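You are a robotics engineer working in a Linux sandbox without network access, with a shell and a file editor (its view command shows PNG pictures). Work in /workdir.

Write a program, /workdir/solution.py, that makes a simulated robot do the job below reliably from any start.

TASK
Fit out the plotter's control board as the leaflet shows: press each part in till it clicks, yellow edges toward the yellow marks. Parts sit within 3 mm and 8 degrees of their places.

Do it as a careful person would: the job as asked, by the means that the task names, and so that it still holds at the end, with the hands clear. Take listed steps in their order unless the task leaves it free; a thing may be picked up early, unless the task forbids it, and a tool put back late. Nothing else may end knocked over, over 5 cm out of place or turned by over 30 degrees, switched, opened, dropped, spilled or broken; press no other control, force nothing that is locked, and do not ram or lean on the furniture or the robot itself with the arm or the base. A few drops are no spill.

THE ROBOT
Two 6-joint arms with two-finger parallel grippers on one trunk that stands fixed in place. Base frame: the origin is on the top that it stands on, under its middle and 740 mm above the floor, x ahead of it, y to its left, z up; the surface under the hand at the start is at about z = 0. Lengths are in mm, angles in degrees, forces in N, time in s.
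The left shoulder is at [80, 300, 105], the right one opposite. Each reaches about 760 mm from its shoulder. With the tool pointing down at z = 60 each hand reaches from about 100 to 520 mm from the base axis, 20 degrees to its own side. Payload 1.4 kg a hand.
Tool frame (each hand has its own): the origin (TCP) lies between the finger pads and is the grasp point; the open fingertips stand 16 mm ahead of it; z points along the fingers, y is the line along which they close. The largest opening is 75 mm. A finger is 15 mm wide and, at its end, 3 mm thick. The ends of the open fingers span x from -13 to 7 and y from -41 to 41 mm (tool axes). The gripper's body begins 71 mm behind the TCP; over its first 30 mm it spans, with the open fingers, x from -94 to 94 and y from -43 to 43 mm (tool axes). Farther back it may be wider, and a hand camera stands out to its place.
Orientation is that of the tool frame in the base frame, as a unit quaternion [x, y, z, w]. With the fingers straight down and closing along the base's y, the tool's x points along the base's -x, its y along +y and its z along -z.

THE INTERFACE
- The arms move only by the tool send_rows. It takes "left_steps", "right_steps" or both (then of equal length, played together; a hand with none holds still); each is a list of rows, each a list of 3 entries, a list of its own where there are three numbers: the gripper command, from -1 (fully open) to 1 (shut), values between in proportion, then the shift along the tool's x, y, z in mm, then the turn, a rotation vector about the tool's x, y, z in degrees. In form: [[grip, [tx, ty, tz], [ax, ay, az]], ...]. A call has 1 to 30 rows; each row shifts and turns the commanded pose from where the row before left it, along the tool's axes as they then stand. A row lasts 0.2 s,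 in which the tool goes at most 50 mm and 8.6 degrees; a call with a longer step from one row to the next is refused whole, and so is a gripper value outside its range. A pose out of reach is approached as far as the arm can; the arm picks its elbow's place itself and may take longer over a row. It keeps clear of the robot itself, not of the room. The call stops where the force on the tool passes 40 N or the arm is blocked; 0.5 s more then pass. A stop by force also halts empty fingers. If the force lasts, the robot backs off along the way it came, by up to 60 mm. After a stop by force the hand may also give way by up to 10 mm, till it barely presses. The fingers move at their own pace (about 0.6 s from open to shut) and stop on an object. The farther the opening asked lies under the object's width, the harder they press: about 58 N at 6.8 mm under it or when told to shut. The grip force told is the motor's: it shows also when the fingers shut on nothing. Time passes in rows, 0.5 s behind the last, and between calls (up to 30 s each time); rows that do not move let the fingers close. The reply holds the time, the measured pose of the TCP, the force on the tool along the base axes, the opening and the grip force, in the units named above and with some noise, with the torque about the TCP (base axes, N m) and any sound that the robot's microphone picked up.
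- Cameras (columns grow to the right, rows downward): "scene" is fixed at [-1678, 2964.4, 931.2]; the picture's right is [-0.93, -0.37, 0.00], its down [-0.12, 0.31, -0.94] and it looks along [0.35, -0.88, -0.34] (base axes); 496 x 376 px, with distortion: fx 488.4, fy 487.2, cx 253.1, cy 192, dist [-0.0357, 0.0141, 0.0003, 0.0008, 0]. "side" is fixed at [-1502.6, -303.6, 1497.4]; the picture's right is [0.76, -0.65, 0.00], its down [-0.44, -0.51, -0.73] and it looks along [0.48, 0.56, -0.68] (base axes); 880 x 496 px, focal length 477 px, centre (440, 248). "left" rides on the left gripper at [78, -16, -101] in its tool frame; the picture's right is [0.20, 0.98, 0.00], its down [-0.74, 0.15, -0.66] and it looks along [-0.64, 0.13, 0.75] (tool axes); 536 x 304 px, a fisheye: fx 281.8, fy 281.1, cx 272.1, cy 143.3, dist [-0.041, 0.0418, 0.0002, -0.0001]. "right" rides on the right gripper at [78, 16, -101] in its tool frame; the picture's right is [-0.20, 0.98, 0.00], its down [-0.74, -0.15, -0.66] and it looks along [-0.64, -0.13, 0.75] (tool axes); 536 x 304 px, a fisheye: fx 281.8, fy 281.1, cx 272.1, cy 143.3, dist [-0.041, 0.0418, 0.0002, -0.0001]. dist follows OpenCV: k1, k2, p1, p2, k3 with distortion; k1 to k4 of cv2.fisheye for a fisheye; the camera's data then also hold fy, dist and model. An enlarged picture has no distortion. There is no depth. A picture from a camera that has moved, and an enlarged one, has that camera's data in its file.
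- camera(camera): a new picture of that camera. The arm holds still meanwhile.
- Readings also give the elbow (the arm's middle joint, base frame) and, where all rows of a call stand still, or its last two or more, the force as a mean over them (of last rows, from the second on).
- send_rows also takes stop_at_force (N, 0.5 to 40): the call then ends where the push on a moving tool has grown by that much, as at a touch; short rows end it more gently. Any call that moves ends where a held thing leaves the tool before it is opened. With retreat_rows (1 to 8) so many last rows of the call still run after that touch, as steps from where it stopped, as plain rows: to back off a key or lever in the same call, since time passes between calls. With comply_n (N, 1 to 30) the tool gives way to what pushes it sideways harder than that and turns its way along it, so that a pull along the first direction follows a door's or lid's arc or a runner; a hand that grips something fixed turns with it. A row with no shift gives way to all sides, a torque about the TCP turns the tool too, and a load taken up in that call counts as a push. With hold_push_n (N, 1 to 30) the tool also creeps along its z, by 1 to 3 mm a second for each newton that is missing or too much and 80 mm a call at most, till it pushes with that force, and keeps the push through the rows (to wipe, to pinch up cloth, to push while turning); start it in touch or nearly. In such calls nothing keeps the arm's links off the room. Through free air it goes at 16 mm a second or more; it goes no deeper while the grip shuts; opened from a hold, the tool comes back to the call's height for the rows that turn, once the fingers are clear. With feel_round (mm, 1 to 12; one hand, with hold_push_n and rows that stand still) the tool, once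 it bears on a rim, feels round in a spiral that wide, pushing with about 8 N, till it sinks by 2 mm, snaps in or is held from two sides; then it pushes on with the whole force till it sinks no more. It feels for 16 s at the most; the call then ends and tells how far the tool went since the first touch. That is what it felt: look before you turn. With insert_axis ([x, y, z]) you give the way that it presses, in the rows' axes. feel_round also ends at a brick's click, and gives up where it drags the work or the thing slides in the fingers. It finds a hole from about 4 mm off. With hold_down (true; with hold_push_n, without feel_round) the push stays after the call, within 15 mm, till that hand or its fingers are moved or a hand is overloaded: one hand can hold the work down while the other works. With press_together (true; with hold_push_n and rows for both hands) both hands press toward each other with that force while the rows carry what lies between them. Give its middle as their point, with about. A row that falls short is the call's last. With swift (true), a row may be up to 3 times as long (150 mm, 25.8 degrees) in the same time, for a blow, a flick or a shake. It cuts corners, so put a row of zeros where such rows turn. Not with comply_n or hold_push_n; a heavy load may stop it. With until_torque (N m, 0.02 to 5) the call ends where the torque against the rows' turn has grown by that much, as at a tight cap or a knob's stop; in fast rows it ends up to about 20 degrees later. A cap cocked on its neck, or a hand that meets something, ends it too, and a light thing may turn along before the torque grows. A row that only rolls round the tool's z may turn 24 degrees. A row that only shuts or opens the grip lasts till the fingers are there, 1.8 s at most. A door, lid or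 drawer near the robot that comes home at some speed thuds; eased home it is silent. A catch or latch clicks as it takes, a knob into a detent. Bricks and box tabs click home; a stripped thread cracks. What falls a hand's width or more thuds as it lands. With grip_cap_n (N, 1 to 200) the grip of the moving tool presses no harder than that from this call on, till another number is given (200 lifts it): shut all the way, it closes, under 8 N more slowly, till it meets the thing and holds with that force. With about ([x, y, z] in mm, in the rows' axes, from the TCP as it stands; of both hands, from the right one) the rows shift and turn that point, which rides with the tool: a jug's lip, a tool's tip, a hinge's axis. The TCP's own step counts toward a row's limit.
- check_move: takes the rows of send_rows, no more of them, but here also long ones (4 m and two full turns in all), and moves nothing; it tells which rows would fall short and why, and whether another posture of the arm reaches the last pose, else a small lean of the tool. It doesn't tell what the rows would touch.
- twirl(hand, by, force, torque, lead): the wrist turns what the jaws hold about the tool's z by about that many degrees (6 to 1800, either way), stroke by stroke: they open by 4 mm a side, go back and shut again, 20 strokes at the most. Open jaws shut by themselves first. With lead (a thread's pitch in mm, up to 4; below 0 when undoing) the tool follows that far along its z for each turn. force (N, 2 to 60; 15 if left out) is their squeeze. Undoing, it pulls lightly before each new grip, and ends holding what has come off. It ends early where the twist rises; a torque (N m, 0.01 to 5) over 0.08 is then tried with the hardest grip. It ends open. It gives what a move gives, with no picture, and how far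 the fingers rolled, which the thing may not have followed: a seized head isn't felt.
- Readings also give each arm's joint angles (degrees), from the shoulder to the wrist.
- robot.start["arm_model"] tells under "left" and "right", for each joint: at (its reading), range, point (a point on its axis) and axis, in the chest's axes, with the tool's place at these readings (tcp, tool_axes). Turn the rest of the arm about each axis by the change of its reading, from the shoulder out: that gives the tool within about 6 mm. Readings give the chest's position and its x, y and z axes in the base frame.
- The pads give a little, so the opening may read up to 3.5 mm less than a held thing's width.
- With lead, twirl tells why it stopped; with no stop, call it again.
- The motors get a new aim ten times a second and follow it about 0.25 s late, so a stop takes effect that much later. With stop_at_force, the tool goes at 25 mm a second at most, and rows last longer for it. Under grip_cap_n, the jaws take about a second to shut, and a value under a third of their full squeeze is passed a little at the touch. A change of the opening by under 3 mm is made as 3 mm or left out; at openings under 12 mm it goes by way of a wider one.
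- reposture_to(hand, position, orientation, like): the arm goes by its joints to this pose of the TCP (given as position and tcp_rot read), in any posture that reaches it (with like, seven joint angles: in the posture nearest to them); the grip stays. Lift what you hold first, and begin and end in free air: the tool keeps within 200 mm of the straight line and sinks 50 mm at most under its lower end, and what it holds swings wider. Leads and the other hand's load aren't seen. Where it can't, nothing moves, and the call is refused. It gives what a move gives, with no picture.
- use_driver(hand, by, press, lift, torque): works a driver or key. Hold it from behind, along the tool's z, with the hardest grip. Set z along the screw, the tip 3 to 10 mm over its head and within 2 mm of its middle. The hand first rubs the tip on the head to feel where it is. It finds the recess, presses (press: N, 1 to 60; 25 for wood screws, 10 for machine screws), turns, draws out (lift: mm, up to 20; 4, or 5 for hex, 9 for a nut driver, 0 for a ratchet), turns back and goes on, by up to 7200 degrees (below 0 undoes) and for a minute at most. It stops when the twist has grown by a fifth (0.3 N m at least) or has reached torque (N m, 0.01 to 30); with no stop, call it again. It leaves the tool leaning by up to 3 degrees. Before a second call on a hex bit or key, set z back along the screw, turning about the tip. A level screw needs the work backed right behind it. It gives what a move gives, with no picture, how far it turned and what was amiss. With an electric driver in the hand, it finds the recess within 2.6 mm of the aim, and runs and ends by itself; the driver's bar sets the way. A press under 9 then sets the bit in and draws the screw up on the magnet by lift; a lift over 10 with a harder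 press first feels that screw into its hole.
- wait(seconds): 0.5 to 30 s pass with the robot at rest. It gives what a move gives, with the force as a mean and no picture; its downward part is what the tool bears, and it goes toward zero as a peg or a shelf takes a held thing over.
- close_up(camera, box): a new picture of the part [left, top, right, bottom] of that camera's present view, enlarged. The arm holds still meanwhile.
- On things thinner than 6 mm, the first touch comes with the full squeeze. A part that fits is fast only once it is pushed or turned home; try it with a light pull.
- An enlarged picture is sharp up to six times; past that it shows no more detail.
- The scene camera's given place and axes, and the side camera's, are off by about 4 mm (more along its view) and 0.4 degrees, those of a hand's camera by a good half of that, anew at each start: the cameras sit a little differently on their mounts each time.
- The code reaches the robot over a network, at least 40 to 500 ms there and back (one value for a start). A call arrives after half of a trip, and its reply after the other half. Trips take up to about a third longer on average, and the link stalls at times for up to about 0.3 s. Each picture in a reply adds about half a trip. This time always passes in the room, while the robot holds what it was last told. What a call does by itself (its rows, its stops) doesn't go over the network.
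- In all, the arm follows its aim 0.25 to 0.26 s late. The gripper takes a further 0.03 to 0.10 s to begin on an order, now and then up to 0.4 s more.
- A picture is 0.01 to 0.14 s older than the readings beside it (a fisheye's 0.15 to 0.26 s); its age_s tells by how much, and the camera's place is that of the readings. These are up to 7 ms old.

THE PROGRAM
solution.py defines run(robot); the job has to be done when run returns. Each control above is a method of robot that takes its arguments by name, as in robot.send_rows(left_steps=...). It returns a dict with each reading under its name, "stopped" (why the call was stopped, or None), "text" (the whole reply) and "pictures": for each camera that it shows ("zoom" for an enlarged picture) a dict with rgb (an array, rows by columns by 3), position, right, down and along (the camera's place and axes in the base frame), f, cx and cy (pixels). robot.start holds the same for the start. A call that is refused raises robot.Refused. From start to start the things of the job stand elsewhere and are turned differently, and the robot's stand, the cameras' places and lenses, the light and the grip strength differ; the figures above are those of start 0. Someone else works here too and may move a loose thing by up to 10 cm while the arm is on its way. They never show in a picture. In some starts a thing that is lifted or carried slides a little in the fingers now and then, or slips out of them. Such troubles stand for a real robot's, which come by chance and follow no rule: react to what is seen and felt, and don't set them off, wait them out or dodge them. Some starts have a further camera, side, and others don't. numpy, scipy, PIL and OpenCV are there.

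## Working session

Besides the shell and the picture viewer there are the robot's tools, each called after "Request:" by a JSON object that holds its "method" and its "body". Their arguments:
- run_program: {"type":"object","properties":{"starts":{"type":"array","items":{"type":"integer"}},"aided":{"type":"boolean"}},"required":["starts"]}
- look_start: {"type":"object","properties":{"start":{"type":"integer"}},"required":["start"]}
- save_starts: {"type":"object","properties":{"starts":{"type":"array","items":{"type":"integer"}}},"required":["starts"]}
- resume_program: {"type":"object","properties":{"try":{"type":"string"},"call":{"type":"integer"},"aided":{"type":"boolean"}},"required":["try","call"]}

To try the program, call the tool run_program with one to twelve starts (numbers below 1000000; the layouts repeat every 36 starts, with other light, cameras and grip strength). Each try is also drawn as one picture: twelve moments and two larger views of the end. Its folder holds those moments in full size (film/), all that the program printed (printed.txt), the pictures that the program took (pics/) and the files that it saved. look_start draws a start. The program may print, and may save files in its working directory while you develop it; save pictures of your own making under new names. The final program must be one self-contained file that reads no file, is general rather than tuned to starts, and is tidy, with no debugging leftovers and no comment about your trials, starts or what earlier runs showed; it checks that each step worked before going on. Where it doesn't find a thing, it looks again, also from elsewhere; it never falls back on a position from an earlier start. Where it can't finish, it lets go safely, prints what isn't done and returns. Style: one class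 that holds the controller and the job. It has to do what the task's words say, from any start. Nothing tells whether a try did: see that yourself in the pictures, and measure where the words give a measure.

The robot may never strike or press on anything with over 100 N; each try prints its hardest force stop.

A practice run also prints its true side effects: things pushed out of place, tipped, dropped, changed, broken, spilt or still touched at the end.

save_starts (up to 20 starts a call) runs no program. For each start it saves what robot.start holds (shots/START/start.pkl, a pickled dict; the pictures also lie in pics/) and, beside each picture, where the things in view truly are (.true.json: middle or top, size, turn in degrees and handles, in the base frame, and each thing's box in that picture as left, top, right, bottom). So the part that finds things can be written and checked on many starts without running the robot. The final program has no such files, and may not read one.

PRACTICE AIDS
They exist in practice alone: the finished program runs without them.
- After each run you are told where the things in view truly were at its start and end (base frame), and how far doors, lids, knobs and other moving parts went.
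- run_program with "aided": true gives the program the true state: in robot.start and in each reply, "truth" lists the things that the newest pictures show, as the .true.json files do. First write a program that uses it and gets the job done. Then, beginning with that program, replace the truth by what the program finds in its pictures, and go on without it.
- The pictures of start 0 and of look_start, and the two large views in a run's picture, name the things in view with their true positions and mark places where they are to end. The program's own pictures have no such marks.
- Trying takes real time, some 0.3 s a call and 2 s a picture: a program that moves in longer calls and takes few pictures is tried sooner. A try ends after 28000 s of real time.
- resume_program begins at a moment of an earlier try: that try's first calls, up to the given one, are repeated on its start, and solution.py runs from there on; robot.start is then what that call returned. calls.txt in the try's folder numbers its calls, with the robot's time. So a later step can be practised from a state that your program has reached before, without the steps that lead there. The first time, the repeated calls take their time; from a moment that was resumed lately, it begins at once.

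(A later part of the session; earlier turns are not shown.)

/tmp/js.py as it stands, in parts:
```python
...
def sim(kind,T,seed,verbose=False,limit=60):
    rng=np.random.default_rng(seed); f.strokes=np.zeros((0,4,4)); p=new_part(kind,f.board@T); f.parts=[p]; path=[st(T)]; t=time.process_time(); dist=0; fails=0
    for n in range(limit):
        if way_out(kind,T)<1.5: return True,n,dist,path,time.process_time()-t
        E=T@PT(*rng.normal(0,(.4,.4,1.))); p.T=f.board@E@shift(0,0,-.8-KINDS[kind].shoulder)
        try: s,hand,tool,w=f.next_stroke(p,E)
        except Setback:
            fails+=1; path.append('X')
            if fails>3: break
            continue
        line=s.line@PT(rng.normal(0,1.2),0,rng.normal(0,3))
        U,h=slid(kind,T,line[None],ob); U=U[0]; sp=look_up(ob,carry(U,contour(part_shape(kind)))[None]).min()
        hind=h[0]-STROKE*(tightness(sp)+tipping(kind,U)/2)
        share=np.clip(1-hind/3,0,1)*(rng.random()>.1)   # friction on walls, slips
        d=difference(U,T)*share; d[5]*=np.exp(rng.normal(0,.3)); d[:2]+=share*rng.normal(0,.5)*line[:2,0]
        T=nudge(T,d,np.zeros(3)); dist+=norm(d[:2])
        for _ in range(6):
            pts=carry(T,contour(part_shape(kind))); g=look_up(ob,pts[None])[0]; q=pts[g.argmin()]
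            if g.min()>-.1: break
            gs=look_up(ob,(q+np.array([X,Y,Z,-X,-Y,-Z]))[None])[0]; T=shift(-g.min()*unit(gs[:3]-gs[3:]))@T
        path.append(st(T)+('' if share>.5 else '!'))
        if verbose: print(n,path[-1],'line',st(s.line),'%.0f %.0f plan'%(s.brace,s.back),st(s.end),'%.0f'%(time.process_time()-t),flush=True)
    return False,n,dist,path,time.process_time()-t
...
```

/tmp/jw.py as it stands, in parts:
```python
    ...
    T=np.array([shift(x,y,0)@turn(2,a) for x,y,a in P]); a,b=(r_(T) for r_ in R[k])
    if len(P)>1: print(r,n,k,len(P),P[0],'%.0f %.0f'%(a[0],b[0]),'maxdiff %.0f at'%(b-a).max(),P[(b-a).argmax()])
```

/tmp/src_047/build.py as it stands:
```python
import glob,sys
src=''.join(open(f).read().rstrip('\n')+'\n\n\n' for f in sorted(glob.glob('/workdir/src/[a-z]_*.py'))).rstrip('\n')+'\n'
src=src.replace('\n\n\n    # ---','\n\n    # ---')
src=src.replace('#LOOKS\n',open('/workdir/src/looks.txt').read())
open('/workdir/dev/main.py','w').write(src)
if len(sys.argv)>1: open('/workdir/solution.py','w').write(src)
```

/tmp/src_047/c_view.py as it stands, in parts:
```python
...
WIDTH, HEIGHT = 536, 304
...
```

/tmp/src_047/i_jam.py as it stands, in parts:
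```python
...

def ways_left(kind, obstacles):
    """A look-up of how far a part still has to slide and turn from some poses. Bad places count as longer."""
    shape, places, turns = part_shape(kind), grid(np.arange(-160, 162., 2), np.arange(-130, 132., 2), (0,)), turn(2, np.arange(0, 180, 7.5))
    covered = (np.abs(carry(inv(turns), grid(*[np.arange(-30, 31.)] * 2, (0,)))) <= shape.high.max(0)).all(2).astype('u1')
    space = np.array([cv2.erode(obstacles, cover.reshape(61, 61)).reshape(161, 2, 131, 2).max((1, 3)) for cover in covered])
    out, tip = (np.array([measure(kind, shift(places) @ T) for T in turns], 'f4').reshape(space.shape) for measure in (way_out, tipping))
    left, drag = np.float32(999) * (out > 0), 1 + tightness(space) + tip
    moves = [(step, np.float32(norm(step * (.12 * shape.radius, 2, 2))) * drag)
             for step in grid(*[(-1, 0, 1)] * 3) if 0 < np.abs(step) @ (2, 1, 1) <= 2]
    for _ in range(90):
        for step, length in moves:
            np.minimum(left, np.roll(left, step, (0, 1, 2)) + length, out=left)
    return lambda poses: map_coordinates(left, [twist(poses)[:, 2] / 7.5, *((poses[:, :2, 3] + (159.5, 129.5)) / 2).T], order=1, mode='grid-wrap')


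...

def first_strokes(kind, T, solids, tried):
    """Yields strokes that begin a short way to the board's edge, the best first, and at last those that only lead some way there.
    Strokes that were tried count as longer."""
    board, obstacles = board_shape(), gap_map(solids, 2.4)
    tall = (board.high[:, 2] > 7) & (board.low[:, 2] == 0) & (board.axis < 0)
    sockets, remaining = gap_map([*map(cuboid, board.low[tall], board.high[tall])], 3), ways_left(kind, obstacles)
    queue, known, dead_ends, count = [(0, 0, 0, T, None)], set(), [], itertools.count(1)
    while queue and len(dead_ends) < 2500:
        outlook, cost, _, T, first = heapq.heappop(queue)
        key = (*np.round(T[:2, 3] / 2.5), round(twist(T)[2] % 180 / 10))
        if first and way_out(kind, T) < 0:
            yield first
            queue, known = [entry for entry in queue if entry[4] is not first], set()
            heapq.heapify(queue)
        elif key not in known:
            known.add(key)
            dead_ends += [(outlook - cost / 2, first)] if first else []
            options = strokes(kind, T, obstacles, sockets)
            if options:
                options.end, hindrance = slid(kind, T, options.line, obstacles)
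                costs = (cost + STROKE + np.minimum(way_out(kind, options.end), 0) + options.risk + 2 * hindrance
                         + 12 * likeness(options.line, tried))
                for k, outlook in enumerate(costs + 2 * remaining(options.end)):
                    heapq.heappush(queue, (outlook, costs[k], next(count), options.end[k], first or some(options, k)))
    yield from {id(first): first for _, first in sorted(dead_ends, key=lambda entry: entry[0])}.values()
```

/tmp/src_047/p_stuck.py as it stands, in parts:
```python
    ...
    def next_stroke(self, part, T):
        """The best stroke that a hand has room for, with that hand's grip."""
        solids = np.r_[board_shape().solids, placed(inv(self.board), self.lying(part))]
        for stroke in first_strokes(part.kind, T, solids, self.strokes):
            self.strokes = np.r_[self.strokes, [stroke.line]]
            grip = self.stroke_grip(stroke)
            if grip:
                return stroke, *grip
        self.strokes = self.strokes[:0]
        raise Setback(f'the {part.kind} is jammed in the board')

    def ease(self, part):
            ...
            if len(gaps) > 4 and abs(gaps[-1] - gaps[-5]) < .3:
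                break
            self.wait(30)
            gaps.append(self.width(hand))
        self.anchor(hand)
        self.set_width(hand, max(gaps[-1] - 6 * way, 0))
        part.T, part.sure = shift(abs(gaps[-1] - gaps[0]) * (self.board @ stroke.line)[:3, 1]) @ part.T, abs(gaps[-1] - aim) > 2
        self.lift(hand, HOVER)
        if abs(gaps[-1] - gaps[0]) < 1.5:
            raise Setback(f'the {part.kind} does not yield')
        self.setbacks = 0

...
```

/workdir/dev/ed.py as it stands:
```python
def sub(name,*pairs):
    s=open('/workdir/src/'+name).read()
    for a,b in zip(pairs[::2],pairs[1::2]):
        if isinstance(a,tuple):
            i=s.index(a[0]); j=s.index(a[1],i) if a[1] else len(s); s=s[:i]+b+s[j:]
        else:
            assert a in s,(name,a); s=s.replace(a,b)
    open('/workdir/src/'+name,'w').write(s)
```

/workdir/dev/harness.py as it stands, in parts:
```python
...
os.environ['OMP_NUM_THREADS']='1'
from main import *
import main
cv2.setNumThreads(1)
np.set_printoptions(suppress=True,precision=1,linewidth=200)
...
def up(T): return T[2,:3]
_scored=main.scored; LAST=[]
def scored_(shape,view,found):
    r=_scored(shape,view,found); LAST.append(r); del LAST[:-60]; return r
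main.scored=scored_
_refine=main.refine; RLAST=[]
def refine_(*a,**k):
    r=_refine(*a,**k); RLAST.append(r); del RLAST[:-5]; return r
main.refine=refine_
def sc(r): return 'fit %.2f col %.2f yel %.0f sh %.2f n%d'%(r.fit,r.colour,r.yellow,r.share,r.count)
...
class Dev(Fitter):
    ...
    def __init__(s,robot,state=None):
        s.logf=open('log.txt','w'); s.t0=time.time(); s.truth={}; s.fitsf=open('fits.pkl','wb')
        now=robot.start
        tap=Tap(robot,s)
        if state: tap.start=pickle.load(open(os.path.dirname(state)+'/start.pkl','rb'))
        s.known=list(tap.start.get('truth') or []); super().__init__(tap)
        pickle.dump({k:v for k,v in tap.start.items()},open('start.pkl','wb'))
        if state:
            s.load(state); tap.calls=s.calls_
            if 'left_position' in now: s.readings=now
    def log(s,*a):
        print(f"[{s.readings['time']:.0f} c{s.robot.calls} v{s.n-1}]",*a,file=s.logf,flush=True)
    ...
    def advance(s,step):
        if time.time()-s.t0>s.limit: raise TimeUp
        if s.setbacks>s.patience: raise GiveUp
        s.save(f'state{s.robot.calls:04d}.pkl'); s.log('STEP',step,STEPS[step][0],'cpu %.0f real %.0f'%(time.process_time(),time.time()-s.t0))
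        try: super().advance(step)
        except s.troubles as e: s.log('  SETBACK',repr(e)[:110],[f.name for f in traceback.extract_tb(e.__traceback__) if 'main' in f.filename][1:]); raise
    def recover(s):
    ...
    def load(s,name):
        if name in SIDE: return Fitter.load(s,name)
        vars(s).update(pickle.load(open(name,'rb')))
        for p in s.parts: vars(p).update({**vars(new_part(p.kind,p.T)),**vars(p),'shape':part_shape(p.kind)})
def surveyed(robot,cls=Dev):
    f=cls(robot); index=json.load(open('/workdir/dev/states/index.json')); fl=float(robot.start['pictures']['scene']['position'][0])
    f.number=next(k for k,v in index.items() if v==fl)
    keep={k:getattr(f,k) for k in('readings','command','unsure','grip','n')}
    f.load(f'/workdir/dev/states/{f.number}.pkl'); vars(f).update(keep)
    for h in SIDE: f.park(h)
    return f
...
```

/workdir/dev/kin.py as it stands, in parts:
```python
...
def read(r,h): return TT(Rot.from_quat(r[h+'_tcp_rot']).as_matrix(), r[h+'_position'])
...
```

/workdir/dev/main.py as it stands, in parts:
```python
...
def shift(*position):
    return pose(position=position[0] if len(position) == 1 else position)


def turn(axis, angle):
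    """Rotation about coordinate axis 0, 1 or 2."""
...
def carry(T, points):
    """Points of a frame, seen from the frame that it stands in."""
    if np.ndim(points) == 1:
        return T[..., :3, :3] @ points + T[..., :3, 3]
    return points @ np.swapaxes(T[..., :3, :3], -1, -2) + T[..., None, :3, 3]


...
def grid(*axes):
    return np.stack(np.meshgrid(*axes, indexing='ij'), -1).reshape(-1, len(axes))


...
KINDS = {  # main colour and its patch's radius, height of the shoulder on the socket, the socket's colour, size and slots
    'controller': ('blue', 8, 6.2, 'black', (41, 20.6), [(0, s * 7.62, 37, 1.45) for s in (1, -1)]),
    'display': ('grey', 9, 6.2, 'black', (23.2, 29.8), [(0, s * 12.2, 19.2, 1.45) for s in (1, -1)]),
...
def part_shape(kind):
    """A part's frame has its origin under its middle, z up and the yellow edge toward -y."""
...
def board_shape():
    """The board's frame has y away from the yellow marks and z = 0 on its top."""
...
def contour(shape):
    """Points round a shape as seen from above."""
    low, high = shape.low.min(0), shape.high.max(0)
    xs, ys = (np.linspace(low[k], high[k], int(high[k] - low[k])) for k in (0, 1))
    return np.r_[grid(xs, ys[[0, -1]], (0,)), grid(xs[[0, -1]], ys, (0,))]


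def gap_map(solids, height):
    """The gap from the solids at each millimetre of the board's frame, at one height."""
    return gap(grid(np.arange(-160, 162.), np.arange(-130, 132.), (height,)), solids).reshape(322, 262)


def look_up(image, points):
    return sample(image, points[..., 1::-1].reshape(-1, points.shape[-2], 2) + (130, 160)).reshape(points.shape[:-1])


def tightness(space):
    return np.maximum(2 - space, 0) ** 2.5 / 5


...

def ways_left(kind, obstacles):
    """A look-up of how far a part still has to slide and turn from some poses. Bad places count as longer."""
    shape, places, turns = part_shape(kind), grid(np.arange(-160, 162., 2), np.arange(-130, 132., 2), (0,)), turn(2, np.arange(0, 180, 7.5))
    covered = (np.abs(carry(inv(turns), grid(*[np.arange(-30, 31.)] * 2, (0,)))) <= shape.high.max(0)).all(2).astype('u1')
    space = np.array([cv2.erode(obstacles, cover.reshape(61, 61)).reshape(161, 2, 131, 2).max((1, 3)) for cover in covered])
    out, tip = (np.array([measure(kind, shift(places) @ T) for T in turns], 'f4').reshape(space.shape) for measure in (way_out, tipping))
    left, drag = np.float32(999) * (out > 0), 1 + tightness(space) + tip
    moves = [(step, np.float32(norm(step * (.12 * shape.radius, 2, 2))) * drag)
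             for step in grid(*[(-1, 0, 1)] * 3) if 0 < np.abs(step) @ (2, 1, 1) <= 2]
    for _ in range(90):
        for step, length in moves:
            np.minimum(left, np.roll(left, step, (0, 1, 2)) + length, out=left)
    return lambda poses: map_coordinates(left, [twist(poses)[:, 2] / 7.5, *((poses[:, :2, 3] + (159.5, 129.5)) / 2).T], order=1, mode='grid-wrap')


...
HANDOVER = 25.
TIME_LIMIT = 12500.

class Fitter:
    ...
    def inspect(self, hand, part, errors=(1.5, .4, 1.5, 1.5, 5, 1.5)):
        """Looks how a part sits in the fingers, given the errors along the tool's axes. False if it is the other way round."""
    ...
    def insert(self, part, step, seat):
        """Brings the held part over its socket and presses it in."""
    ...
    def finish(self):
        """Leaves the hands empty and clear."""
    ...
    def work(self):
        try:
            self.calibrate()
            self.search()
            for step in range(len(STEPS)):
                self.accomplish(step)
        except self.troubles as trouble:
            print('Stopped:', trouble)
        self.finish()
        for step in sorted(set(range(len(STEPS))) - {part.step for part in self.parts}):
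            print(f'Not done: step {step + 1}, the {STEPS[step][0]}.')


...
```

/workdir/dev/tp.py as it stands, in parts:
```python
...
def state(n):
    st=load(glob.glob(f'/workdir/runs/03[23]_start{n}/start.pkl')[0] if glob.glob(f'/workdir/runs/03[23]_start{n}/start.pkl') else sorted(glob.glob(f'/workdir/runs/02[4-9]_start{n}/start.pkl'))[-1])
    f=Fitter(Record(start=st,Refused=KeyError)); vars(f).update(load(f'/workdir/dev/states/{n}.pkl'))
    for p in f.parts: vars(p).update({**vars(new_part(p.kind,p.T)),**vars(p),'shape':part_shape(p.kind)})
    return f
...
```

```bash
cd /workdir/dev; cat > /tmp/jw2.py <<'E'
import sys; sys.path.insert(0,'/workdir/dev')
from tp import *
import main,re,inspect,collections
ob=gap_map(board_shape().solids,2.4)
src=inspect.getsource(main.ways_left)
def variant(extra,rep=()):
    s=src.replace('1 + tightness(space) + tip','1 + tightness(space) + tip'+extra)
    for a,b in rep: s=s.replace(a,b)
    g=dict(vars(main)); exec(s,g); return g['ways_left']
k='controller'
P=lambda x,y,a:shift(x,y,0)@turn(2,a)
for e in ('',' + 40 * np.maximum(-space, 0)',' + 40 * np.maximum(.7-space, 0)',' + 100 * np.maximum(1-space, 0)'):
  R=variant(e)(k,ob)
  for p in ((-64.6,24.4,-29),(-76,35,-7)):
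    p=np.array(p); out=[]
    for i in range(200):
        Q=p+grid((-1,0,1),(-1,0,1),(-2.5,0,2.5)); v=R(np.array([P(*q) for q in Q])); q=Q[v.argmin()]
        if (q==p).all() or v.min()<1: break
        p=q
        if i%9==0: out.append('(%.0f %.0f %.0f|%.0f %.1f)'%(*p,v.min(),look_up(ob,carry(P(*p),contour(part_shape(k)))[None]).min()))
    print(e,' '.join(out))
E
time python3 /tmp/jw2.py
```

```text
 (-66 25 -26|127 0.1) (-75 32 -4|105 2.4) (-77 32 18|94 -0.5) (-86 28 24|74 -0.6) (-95 24 36|51 -0.2) (-104 18 36|36 0.1) (-113 11 36|20 0.2) (-122 2 38|10 2.4)
 (-75 34 -4|106 1.8) (-77 31 18|95 -0.2) (-86 28 23|74 -0.7) (-95 24 38|51 -0.3) (-104 17 38|35 -0.3) (-113 9 38|19 0.8) (-122 0 38|10 2.4)
 + 40 * np.maximum(-space, 0) (-66 25 -26|127 0.1) (-75 32 -4|105 2.4) (-75 33 18|96 0.7)
 + 40 * np.maximum(-space, 0) (-75 34 -4|106 1.8) (-75 33 18|96 0.4)
 + 40 * np.maximum(.7-space, 0) (-66 25 -26|214 0.1) (-62 32 -4|182 2.4) (-53 32 6|169 2.4) (-44 32 6|160 2.4) (-35 32 8|150 2.4) (-26 32 6|142 2.4) (-17 32 6|133 2.4) (-8 34 6|123 0.6) (1 34 6|114 0.7) (10 34 6|105 1.4) (19 34 14|93 1.7) (28 38 31|75 0.9) (34 44 51|57 1.5) (41 53 68|43 2.4) (41 62 68|34 2.2) (41 71 68|25 2.2) (37 80 54|16 2.4) (28 89 31|3 2.4)
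 + 40 * np.maximum(.7-space, 0) (-75 34 -4|195 1.8) (-66 33 6|182 2.1) (-57 33 6|173 2.1) (-48 33 6|164 2.1) (-39 32 8|155 2.4) (-30 33 8|146 2.4) (-21 33 6|137 2.1) (-12 33 6|128 2.1) (-3 34 6|119 1.1) (6 34 6|110 1.5) (15 34 13|97 1.3) (24 36 20|85 1.2) (33 41 38|67 1.6) (37 47 60|52 2.4) (41 56 68|40 2.4) (41 65 68|32 1.9) (41 74 68|22 1.9) (34 83 46|12 2.4)
 + 100 * np.maximum(1-space, 0) (-66 25 -26|266 0.1) (-64 32 -4|184 2.4) (-55 32 6|171 2.4) (-46 32 6|162 2.4) (-37 32 8|152 2.4) (-28 32 6|144 2.4) (-19 32 6|135 2.4) (-10 33 6|126 1.6) (-1 34 6|116 0.6) (8 34 6|107 1.3) (17 34 14|95 1.3) (26 36 21|82 1.5) (34 42 41|63 1.2) (38 47 64|50 2.4) (41 56 68|40 2.4) (41 65 68|31 2.2) (41 74 68|22 2.2) (34 83 46|11 2.4)
 + 100 * np.maximum(1-space, 0) (-75 34 -4|195 1.8) (-66 33 6|182 2.1) (-57 33 6|173 2.1) (-48 33 6|164 2.1) (-39 33 6|155 2.4) (-30 33 8|146 2.4) (-21 33 6|137 2.1) (-12 33 6|128 2.1) (-3 34 6|119 1.1) (6 34 6|110 1.5) (15 34 13|97 1.3) (24 36 18|86 1.3) (33 40 33|70 1.8) (36 44 56|56 2.1) (41 53 68|44 2.4) (41 62 68|34 2.1) (41 71 68|26 1.9) (37 80 53|16 2.4) (28 89 30|4 2.4)
real	0m5.654s
user	0m5.073s
sys	0m0.576s
```

```bash
cd /workdir/dev; sed -i "s/40 \* np.maximum(-space, 0)/30 * np.maximum(.7-space, 0)/; s/if len(P)>1: print/if len(P)>1 and (b-a).max()>6: print/" /tmp/jw.py; python3 /tmp/jw.py; (time python3 /tmp/js.py controller,-64.6,24.4,-29,0) 2>&1 | cut -c1-900
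```

```text
041 1 controller 11 (37.6, 52.4, 127.0) 45 54 maxdiff 9 at (37.6, 52.4, 127.0)
041 5 motor plug 22 (-2.0, 27.9, -31.0) 76 103 maxdiff 27 at (-2.0, 27.9, -31.0)
041 7 power plug 6 (16.0, 66.0, -109.0) 17 30 maxdiff 12 at (16.0, 66.0, -109.0)
042 7 power plug 5 (15.7, 66.0, -109.0) 17 30 maxdiff 12 at (15.7, 66.0, -109.0)
047 7 power plug 6 (13.9, 66.2, -109.0) 17 24 maxdiff 7 at (13.9, 66.2, -109.0)
042 8 motor plug 24 (-38.5, 31.7, 5.0) 87 87 maxdiff 13 at (-13.0, 50.6, 61.0)
041 10 controller 4 (-71.9, 79.4, -93.0) 18 61 maxdiff 43 at (-71.9, 79.4, -93.0)
041 10 motor plug 26 (3.1, -15.1, 169.0) 94 94 maxdiff 13 at (1.6, -18.0, 178.0)
042 10 controller 4 (-72.2, 79.0, -94.0) 19 77 maxdiff 58 at (-72.2, 79.0, -94.0)
042 10 motor plug 28 (3.2, -15.1, 169.0) 94 94 maxdiff 78 at (-7.3, -19.3, 174.0)
042 14 motor plug 11 (74.2, -8.2, -137.0) 54 54 maxdiff 17 at (81.9, -14.4, -126.0)
042 15 display 11 (-8.4, 75.5, -142.0) 17 17 maxdiff 22 at (-19.5, 77.0, -121.0)
042 17 display 3 (-88.0, -76.0, -27.0) 19 47 maxdiff 48 at (-91.6, -78.7, -30.0)
042 17 power plug 13 (77.7, 16.7, 49.0) 50 60 maxdiff 11 at (84.0, 23.8, 45.0)
042 17 motor plug 11 (-66.4, -21.0, -8.0) 57 57 maxdiff 14 at (-93.4, -24.7, -3.0)
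042 19 stepper 8 (-58.2, -1.7, -137.0) 84 99 maxdiff 15 at (-58.2, -1.7, -137.0)
047 19 stepper 18 (-57.9, -2.1, -138.0) 83 92 maxdiff 9 at (-57.9, -2.1, -138.0)
044 21 stepper 12 (36.5, -28.7, -67.0) 58 58 maxdiff 7 at (35.4, -41.1, -85.0)
044 24 motor plug 46 (89.8, 52.1, 125.0) 34 34 maxdiff 33 at (102.9, 59.4, 109.0)
044 25 controller 52 (-64.1, 24.0, -30.0) 134 277 maxdiff 143 at (-64.1, 24.0, -30.0)
047 25 controller 38 (-64.6, 24.4, -29.0) 131 245 maxdiff 119 at (-76.7, 35.2, -7.0)
044 26 stepper 14 (35.2, -26.8, -107.0) 60 83 maxdiff 22 at (35.2, -26.8, -107.0)
044 27 stepper 23 (-55.8, 31.7, -36.0) 63 63 maxdiff 24 at (-58.7, 47.8, -26.0)
047 33 power plug 11 (18.9, 38.4, 59.0) 57 75 maxdiff 18 at (18.9, 38.4, 59.0)
047 35 power plug 19 (-17.9, 1.1, -47.0) 85 105 maxdiff 20 at (-17.9, 1.1, -47.0)
controller,-64.6,24.4,-29,0 True 33 107 mm cpu 59 (-65 24 -29) (-65 28 -20) (-65 28 -20)! (-68 30 -16) (-73 30 -14) (-73 32 -5) (-75 36 2) (-75 36 2)! (-76 33 -10) (-75 30 -3) (-72 28 3) (-73 32 9) (-72 32 12)! (-75 33 17) (-75 33 17)! (-75 33 17)! (-75 33 17)! (-77 32 20) (-81 31 21) (-81 31 21)! (-86 29 21) (-88 28 22)! (-92 26 23) (-96 25 23) (-101 23 23) (-105 21 26) (-109 17 33) (-113 15 32) (-116 12 30) (-121 9 32) (-125 9 34) (-125 9 34)! (-130 8 36) (-134 5 34)

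real	1m0.034s
user	0m58.988s
sys	0m0.796s
```

```bash
cd /workdir; for d in runs/04[247]_start*; do a=$(grep -c "does not yield" $d/log.txt); b=$(grep -c "do not get down" $d/log.txt); c=$(grep -c " stroke " $d/log.txt); [ $c -gt 0 ] && echo -n "${d:5} $a+$b/$c; "; done; echo; cat runs/04[247]_start*/log.txt | grep -o "SETBACK.*" | sed "s/ \['.*//; s/the \(controller\|display\|stepper\|fuse\|relay\|motor plug\|power plug\|knob\)/the X/" | sort | uniq -c | sort -rn | head -30
```

```text
042_start10 1+4/32; 042_start14 0+0/11; 042_start15 1+4/11; 042_start17 1+0/32; 042_start18 0+0/8; 042_start19 0+2/8; 042_start3 4+3/21; 042_start7 0+0/5; 042_start8 2+2/27; 044_start21 0+0/12; 044_start23 6+1/15; 044_start24 10+3/46; 044_start25 1+0/16; 044_start26 0+1/14; 044_start27 3+2/23; 044_start31 0+0/9; 047_start33 0+0/11; 047_start34 2+1/15; 047_start35 1+0/19; 047_start38 0+1/28; 047_start39 1+1/11; 047_start43 0+0/6; 047_start55 0+0/25; 047_start61 23+4/50; 
     84 SETBACK Setback('the fingers did not shut on the part')
     56 SETBACK Setback('the X does not yield')
     44 SETBACK Setback('the X is jammed in the board')
     32 SETBACK Setback('the part is not where it was')
     29 SETBACK Setback('the fingers do not get down beside the part')
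     25 SETBACK Setback('no display is to be found') []
     24 SETBACK Setback('no stepper is to be found') []
     22 SETBACK Setback('the X is out of reach')
     20 SETBACK Setback('the arm was stopped on its way')
      7 SETBACK Setback('there is no room for the fingers')
      5 SETBACK Setback('no relay is to be found') []
      3 SETBACK Setback('the part has left the fingers')
      1 SETBACK Setback('the X does not go in')
      1 SETBACK Setback('no fuse is to be found') []
```

```bash
cd /workdir/dev; python3 - <<'E'
from ed import sub
sub('i_jam.py','''def ways_left(kind, obstacles):
    """A look-up of how far a part still has to slide and turn from some poses. Bad places count as longer."""''',
'''def ways_left(kind, obstacles, wary):
    """A look-up of how far a part still has to slide and turn from some poses. Bad places count as longer;
    to the wary, very narrow ones count as all but shut."""''',
"1 + tightness(space) + tip","1 + tightness(space) + tip + 40 * wary * np.maximum(.7 - space, 0)",
"def first_strokes(kind, T, solids, tried):","def first_strokes(kind, T, solids, tried, wary):",
"ways_left(kind, obstacles)\n","ways_left(kind, obstacles, wary)\n")
sub('p_stuck.py',"first_strokes(part.kind, T, solids, self.strokes)","first_strokes(part.kind, T, solids, self.strokes, part.misses > 6)",
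"""        if abs(gaps[-1] - gaps[0]) < 1.5:
""","""        if abs(gaps[-1] - gaps[0]) < 1.5:
            part.misses += 1
""")
E
cd ..; python3 src/build.py; sed -i 's/f.parts=\[p\]; path/p.misses=int(os.environ.get("W",0)); f.parts=[p]; path/' /tmp/js.py; cd dev; (W=9 python3 /tmp/js.py controller,-76,35,-7,0 | cut -c1-1200) & (W=9 python3 /tmp/js.py controller,-70.5,30.5,-18,1 | cut -c1-1200); wait
```

```text
controller,-70.5,30.5,-18,1 True 47 186 mm cpu 76 (-70 30 -18) (-68 28 -24) (-67 30 -17) (-67 33 -7) (-63 35 -1) (-59 34 2) (-54 35 3) (-50 32 6) (-50 32 6)! (-46 30 10) (-41 31 7) (-41 31 7)! (-41 31 7)! (-38 35 4) (-33 33 7) (-28 32 7) (-23 31 6) (-19 33 7) (-14 32 9) (-10 33 6) (-6 35 6) (-5 30 10) (0 30 14) (5 31 13) (10 32 13) (15 33 12) (20 34 12) (20 34 12)! (24 35 13) (28 37 17) (32 37 22) (35 40 27) (35 40 27)! (30 40 34) (33 39 39) (33 39 39)! (35 42 46) (36 46 53) (38 50 57) (39 55 62) (41 59 61) (42 64 63) (43 69 64) (42 74 62) (42 79 60) (43 84 59) (45 88 62) (45 93 62)
controller,-76,35,-7,0 True 52 202 mm cpu 83 (-76 35 -7) (-75 32 3) (-75 32 3)! (-72 35 -2) (-71 31 -7) (-69 34 1) (-69 30 -8) (-69 30 -8)! (-66 34 2) (-62 33 7) (-58 33 2) (-53 31 6) (-49 29 6) (-45 32 8) (-45 32 8)! (-45 32 8)! (-40 30 10) (-36 32 8) (-32 33 12) (-32 33 12)! (-28 36 15) (-27 33 7) (-23 33 2) (-18 33 6) (-13 32 6) (-8 33 7) (-4 34 9) (-1 30 13) (4 30 15) (8 32 17) (13 33 15) (13 33 15)! (18 33 15) (22 35 17) (27 37 18) (30 36 24) (33 39 26) (32 41 35) (34 39 45) (34 43 52) (36 47 55) (39 50 59) (40 55 61) (42 59 63) (44 64 65) (44 69 66) (43 73 63) (45 78 65) (45 83 63) (46 87 64) (46 87 64)! (45 92 61) (47 97 65)
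```

```bash
cd /workdir; cat src/build.py src/z_run.py; python3 src/build.py x; wc solution.py; python3 -m pyflakes solution.py 2>&1 | head; grep -l EXC runs/04[2-8]*/log.txt; awk 'length>150' solution.py | cut -c1-80; grep -n "#" solution.py | grep -v "# ---" | cut -c1-170; python3 - <<'E'
import re,ast
s=open('/workdir/solution.py').read(); t=ast.parse(s)
names=[n.name for n in ast.walk(t) if isinstance(n,(ast.FunctionDef,ast.ClassDef))]+[x.id for n in t.body if isinstance(n,ast.Assign) for y in n.targets for x in ast.walk(y) if isinstance(x,ast.Name)]+[a.asname or a.name for n in t.body if isinstance(n,(ast.Import,ast.ImportFrom)) for a in n.names]
print([n for n in names if len(re.findall(r'\b'+n+r'\b',s))<2])
E
sed -n 1,40p solution.py
```

```text
import glob,sys
src=''.join(open(f).read().rstrip('\n')+'\n\n\n' for f in sorted(glob.glob('/workdir/src/[a-z]_*.py'))).rstrip('\n')+'\n'
src=src.replace('\n\n\n    # ---','\n\n    # ---')
src=src.replace('#LOOKS\n',open('/workdir/src/looks.txt').read())
open('/workdir/dev/main.py','w').write(src)
if len(sys.argv)>1: open('/workdir/solution.py','w').write(src)
def run(robot):
    Fitter(robot).work()
  2557  17161 138922 solution.py
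python3.13: No module named pyflakes
runs/044_start20/log.txt
266:# The balls (middle and radius) that the robot keeps apart, for its left side: in the hand, and in the body and upper arm.
301:# Looks of each material after white balance on the bench top: how common it is, the mean of
302:# (log brightness, red minus blue, green excess) and the six entries of the spread's Cholesky factor.
654:KINDS = {  # main colour and its patch's radius, height of the shoulder on the socket, the socket's colour, size and slots
665:PLAIN = ('display', 'knob')  # so plain that other things pass for them in a weak fit
667:# The leaflet's steps: which part goes where on the board.
['run', '__init__', 'FLAT', 'WIDTH']
"""Fits the loose parts into the plotter's control board with two arms and their hand cameras.

Lengths are in mm and angles in degrees. Poses are 4 x 4 matrices.
"""
import heapq
import itertools
from collections import Counter
from contextlib import suppress
from functools import lru_cache, partial
from types import SimpleNamespace as Record

import cv2
import numpy as np
from scipy.ndimage import map_coordinates
from scipy.optimize import least_squares
from scipy.spatial import ConvexHull
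from scipy.spatial.transform import Rotation

# ---------------------------------------------------------------- poses

X, Y, Z = np.eye(3)


def norm(v):
    return np.linalg.norm(v, axis=-1)


def unit(v):
    return v / (norm(v)[..., None] + 1e-12)


def pose(rotation=np.eye(3), position=(0, 0, 0)):
    rotation, position = np.asarray(rotation, float), np.asarray(position, float)
    T = np.zeros(np.broadcast_shapes(rotation.shape[:-2], position.shape[:-1]) + (4, 4))
    T[..., :3, :3], T[..., :3, 3], T[..., 3, 3] = rotation, position, 1
    return T


def shift(*position):
    return pose(position=position[0] if len(position) == 1 else position)
```

```bash
cd /workdir/dev; grep -n "WIDTH\|FLAT" ../src/*.py | cut -c1-160; python3 - <<'E'
from ed import sub
sub('q_fit.py',"""        except self.troubles as trouble:
            print('Stopped:'""","""        except Exception as trouble:
            print('Stopped:'""")
E
cat > /workdir/dev/logged.py <<'E'
import subprocess,sys
subprocess.run(['python3','/workdir/src/build.py'])
m=open('/workdir/dev/main.py').read(); h=open('/workdir/dev/harness.py').read()
h=h[:h.index('def surveyed')].replace('from main import *\nimport main\n','').replace('_scored=main.scored','_scored=scored').replace('main.scored=scored_','scored=scored_').replace('_refine=main.refine','_refine=refine').replace('main.refine=refine_','refine=refine_').replace("if 'main' in f.filename","")
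h=h.replace("        if state: tap.start=pickle.load(open(os.path.dirname(state)+'/start.pkl','rb'))\n","")
h+='''    def finish(s):
        s.log('FINISH',traceback.format_exc()[-600:]); super().finish(); s.log('DONE',sorted(p.step for p in s.parts if p.step is not None))
    def accomplish(s,step):
        try: super().accomplish(step)
        except Exception: s.log('EXC',traceback.format_exc()[-900:]); raise
def run(robot):
    f=Dev(robot); f.work()
    f.log('END cpu %.0f real %.0f mem %.0f'%(time.process_time(),time.time()-f.t0,__import__('resource').getrusage(0).ru_maxrss/1024))
'''
m=m.replace('TIME_LIMIT = ','TIME_LIMIT = %s  # '%sys.argv[1])
open('/workdir/solution.py','w').write(m+'\n'+h)
E
python3 logged.py 5200; cd ..; grep -n "TIME_LIMIT" solution.py; grep -n "environ\|main" solution.py | tail -5 | cut -c1-140; cd /tmp; python3 - <<'E'
import importlib.util,pickle,os
os.makedirs('/tmp/t1',exist_ok=True); os.chdir('/tmp/t1')
s=importlib.util.spec_from_file_location('sol','/workdir/solution.py'); m=importlib.util.module_from_spec(s); s.loader.exec_module(m)
st=pickle.load(open('/workdir/runs/047_start33/start.pkl','rb')); st.pop('truth',None)
class R:
    start=st; Refused=KeyError
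m.run(R()); print(open('log.txt').read()[-500:])
E
env | grep -i "thread"
```

```text
../src/b_shape.py:21:CREASE, FLAT, CURVED = range(3)
../src/c_view.py:3:WIDTH, HEIGHT = 536, 304
1310:TIME_LIMIT = 5200  # 12500.
2520:            if self.readings['time'] > TIME_LIMIT:
773:    inside = inside[shape.material[cast(shape, 5000 * Z, inside - 5000 * Z)[1]] == main]
777:    return (np.r_[inside, ring, marks], np.r_[[main] * (len(inside) + len(ring)), shape.material[:-1][marked]],
1268:    sockets, remaining = gap_map([*map(cuboid, board.low[tall], board.high[tall])], 3), ways_left(kind, obstacles, wary)
1285:                for k, outlook in enumerate(costs + 2 * remaining(options.end)):
2560:os.environ['OMP_NUM_THREADS']='1'
Stopped: 'R' object has no attribute 'send_rows'
Traceback (most recent call last):
  File "<stdin>", line 7, in <module>
  File "/workdir/solution.py", line 2718, in run
    f=Dev(robot); f.work()
                  ~~~~~~^^
  File "/workdir/solution.py", line 2551, in work
    self.finish()
    ~~~~~~~~~~~^^
  File "/workdir/solution.py", line 2713, in finish
    s.log('FINISH',traceback.format_exc()[-600:]); super().finish(); s.log('DONE',sorted(p.step for p in s.parts if p.step is not None))
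                                                   ~~~~~~~~~~~~~~^^
  File "/workdir/solution.py", line 2541, in finish
    self.park(hand)
    ~~~~~~~~~^^^^^^
  File "/workdir/solution.py", line 1520, in park
    self.travel(hand, self.parking(hand))
    ~~~~~~~~~~~^^^^^^^^^^^^^^^^^^^^^^^^^^
  File "/workdir/solution.py", line 1498, in travel
    self.anchor(hand)
    ~~~~~~~~~~~^^^^^^
  File "/workdir/solution.py", line 1355, in anchor
    self.readings = self.robot.reposture_to(hand=hand, position=T[:3, 3].tolist(), like=np.insert(joints, 2, 0).tolist(),
                    ~~~~~~~~~~~~~~~~~~~~~~~^^^^^^^^^^^^^^^^^^^^^^^^^^^^^^^^^^^^^^^^^^^^^^^^^^^^^^^^^^^^^^^^^^^^^^^^^^^^^^
                                            orientation=Rotation.from_matrix(T[:3, :3]).as_quat().tolist())
                                            ^^^^^^^^^^^^^^^^^^^^^^^^^^^^^^^^^^^^^^^^^^^^^^^^^^^^^^^^^^^^^^^
  File "/workdir/solution.py", line 2569, in call
    try: r=getattr(s.robot,name)(**k)
           ~~~~~~~^^^^^^^^^^^^^^
AttributeError: 'R' object has no attribute 'reposture_to'
```

```bash
cd /workdir/dev; python3 - <<'E'
from ed import sub
sub('c_view.py',"WIDTH, HEIGHT = 536, 304","HEIGHT = 304")
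E
head -8 ../src/c_view.py; python3 logged.py 5200
```

```text
# ---------------------------------------------------------------- pictures

HEIGHT = 304


def camera_pose(picture):
    axes = np.array([picture['right'], picture['down'], picture['along']]).T
    return pose(Rotation.from_matrix(axes).as_matrix(), picture['position'])
```

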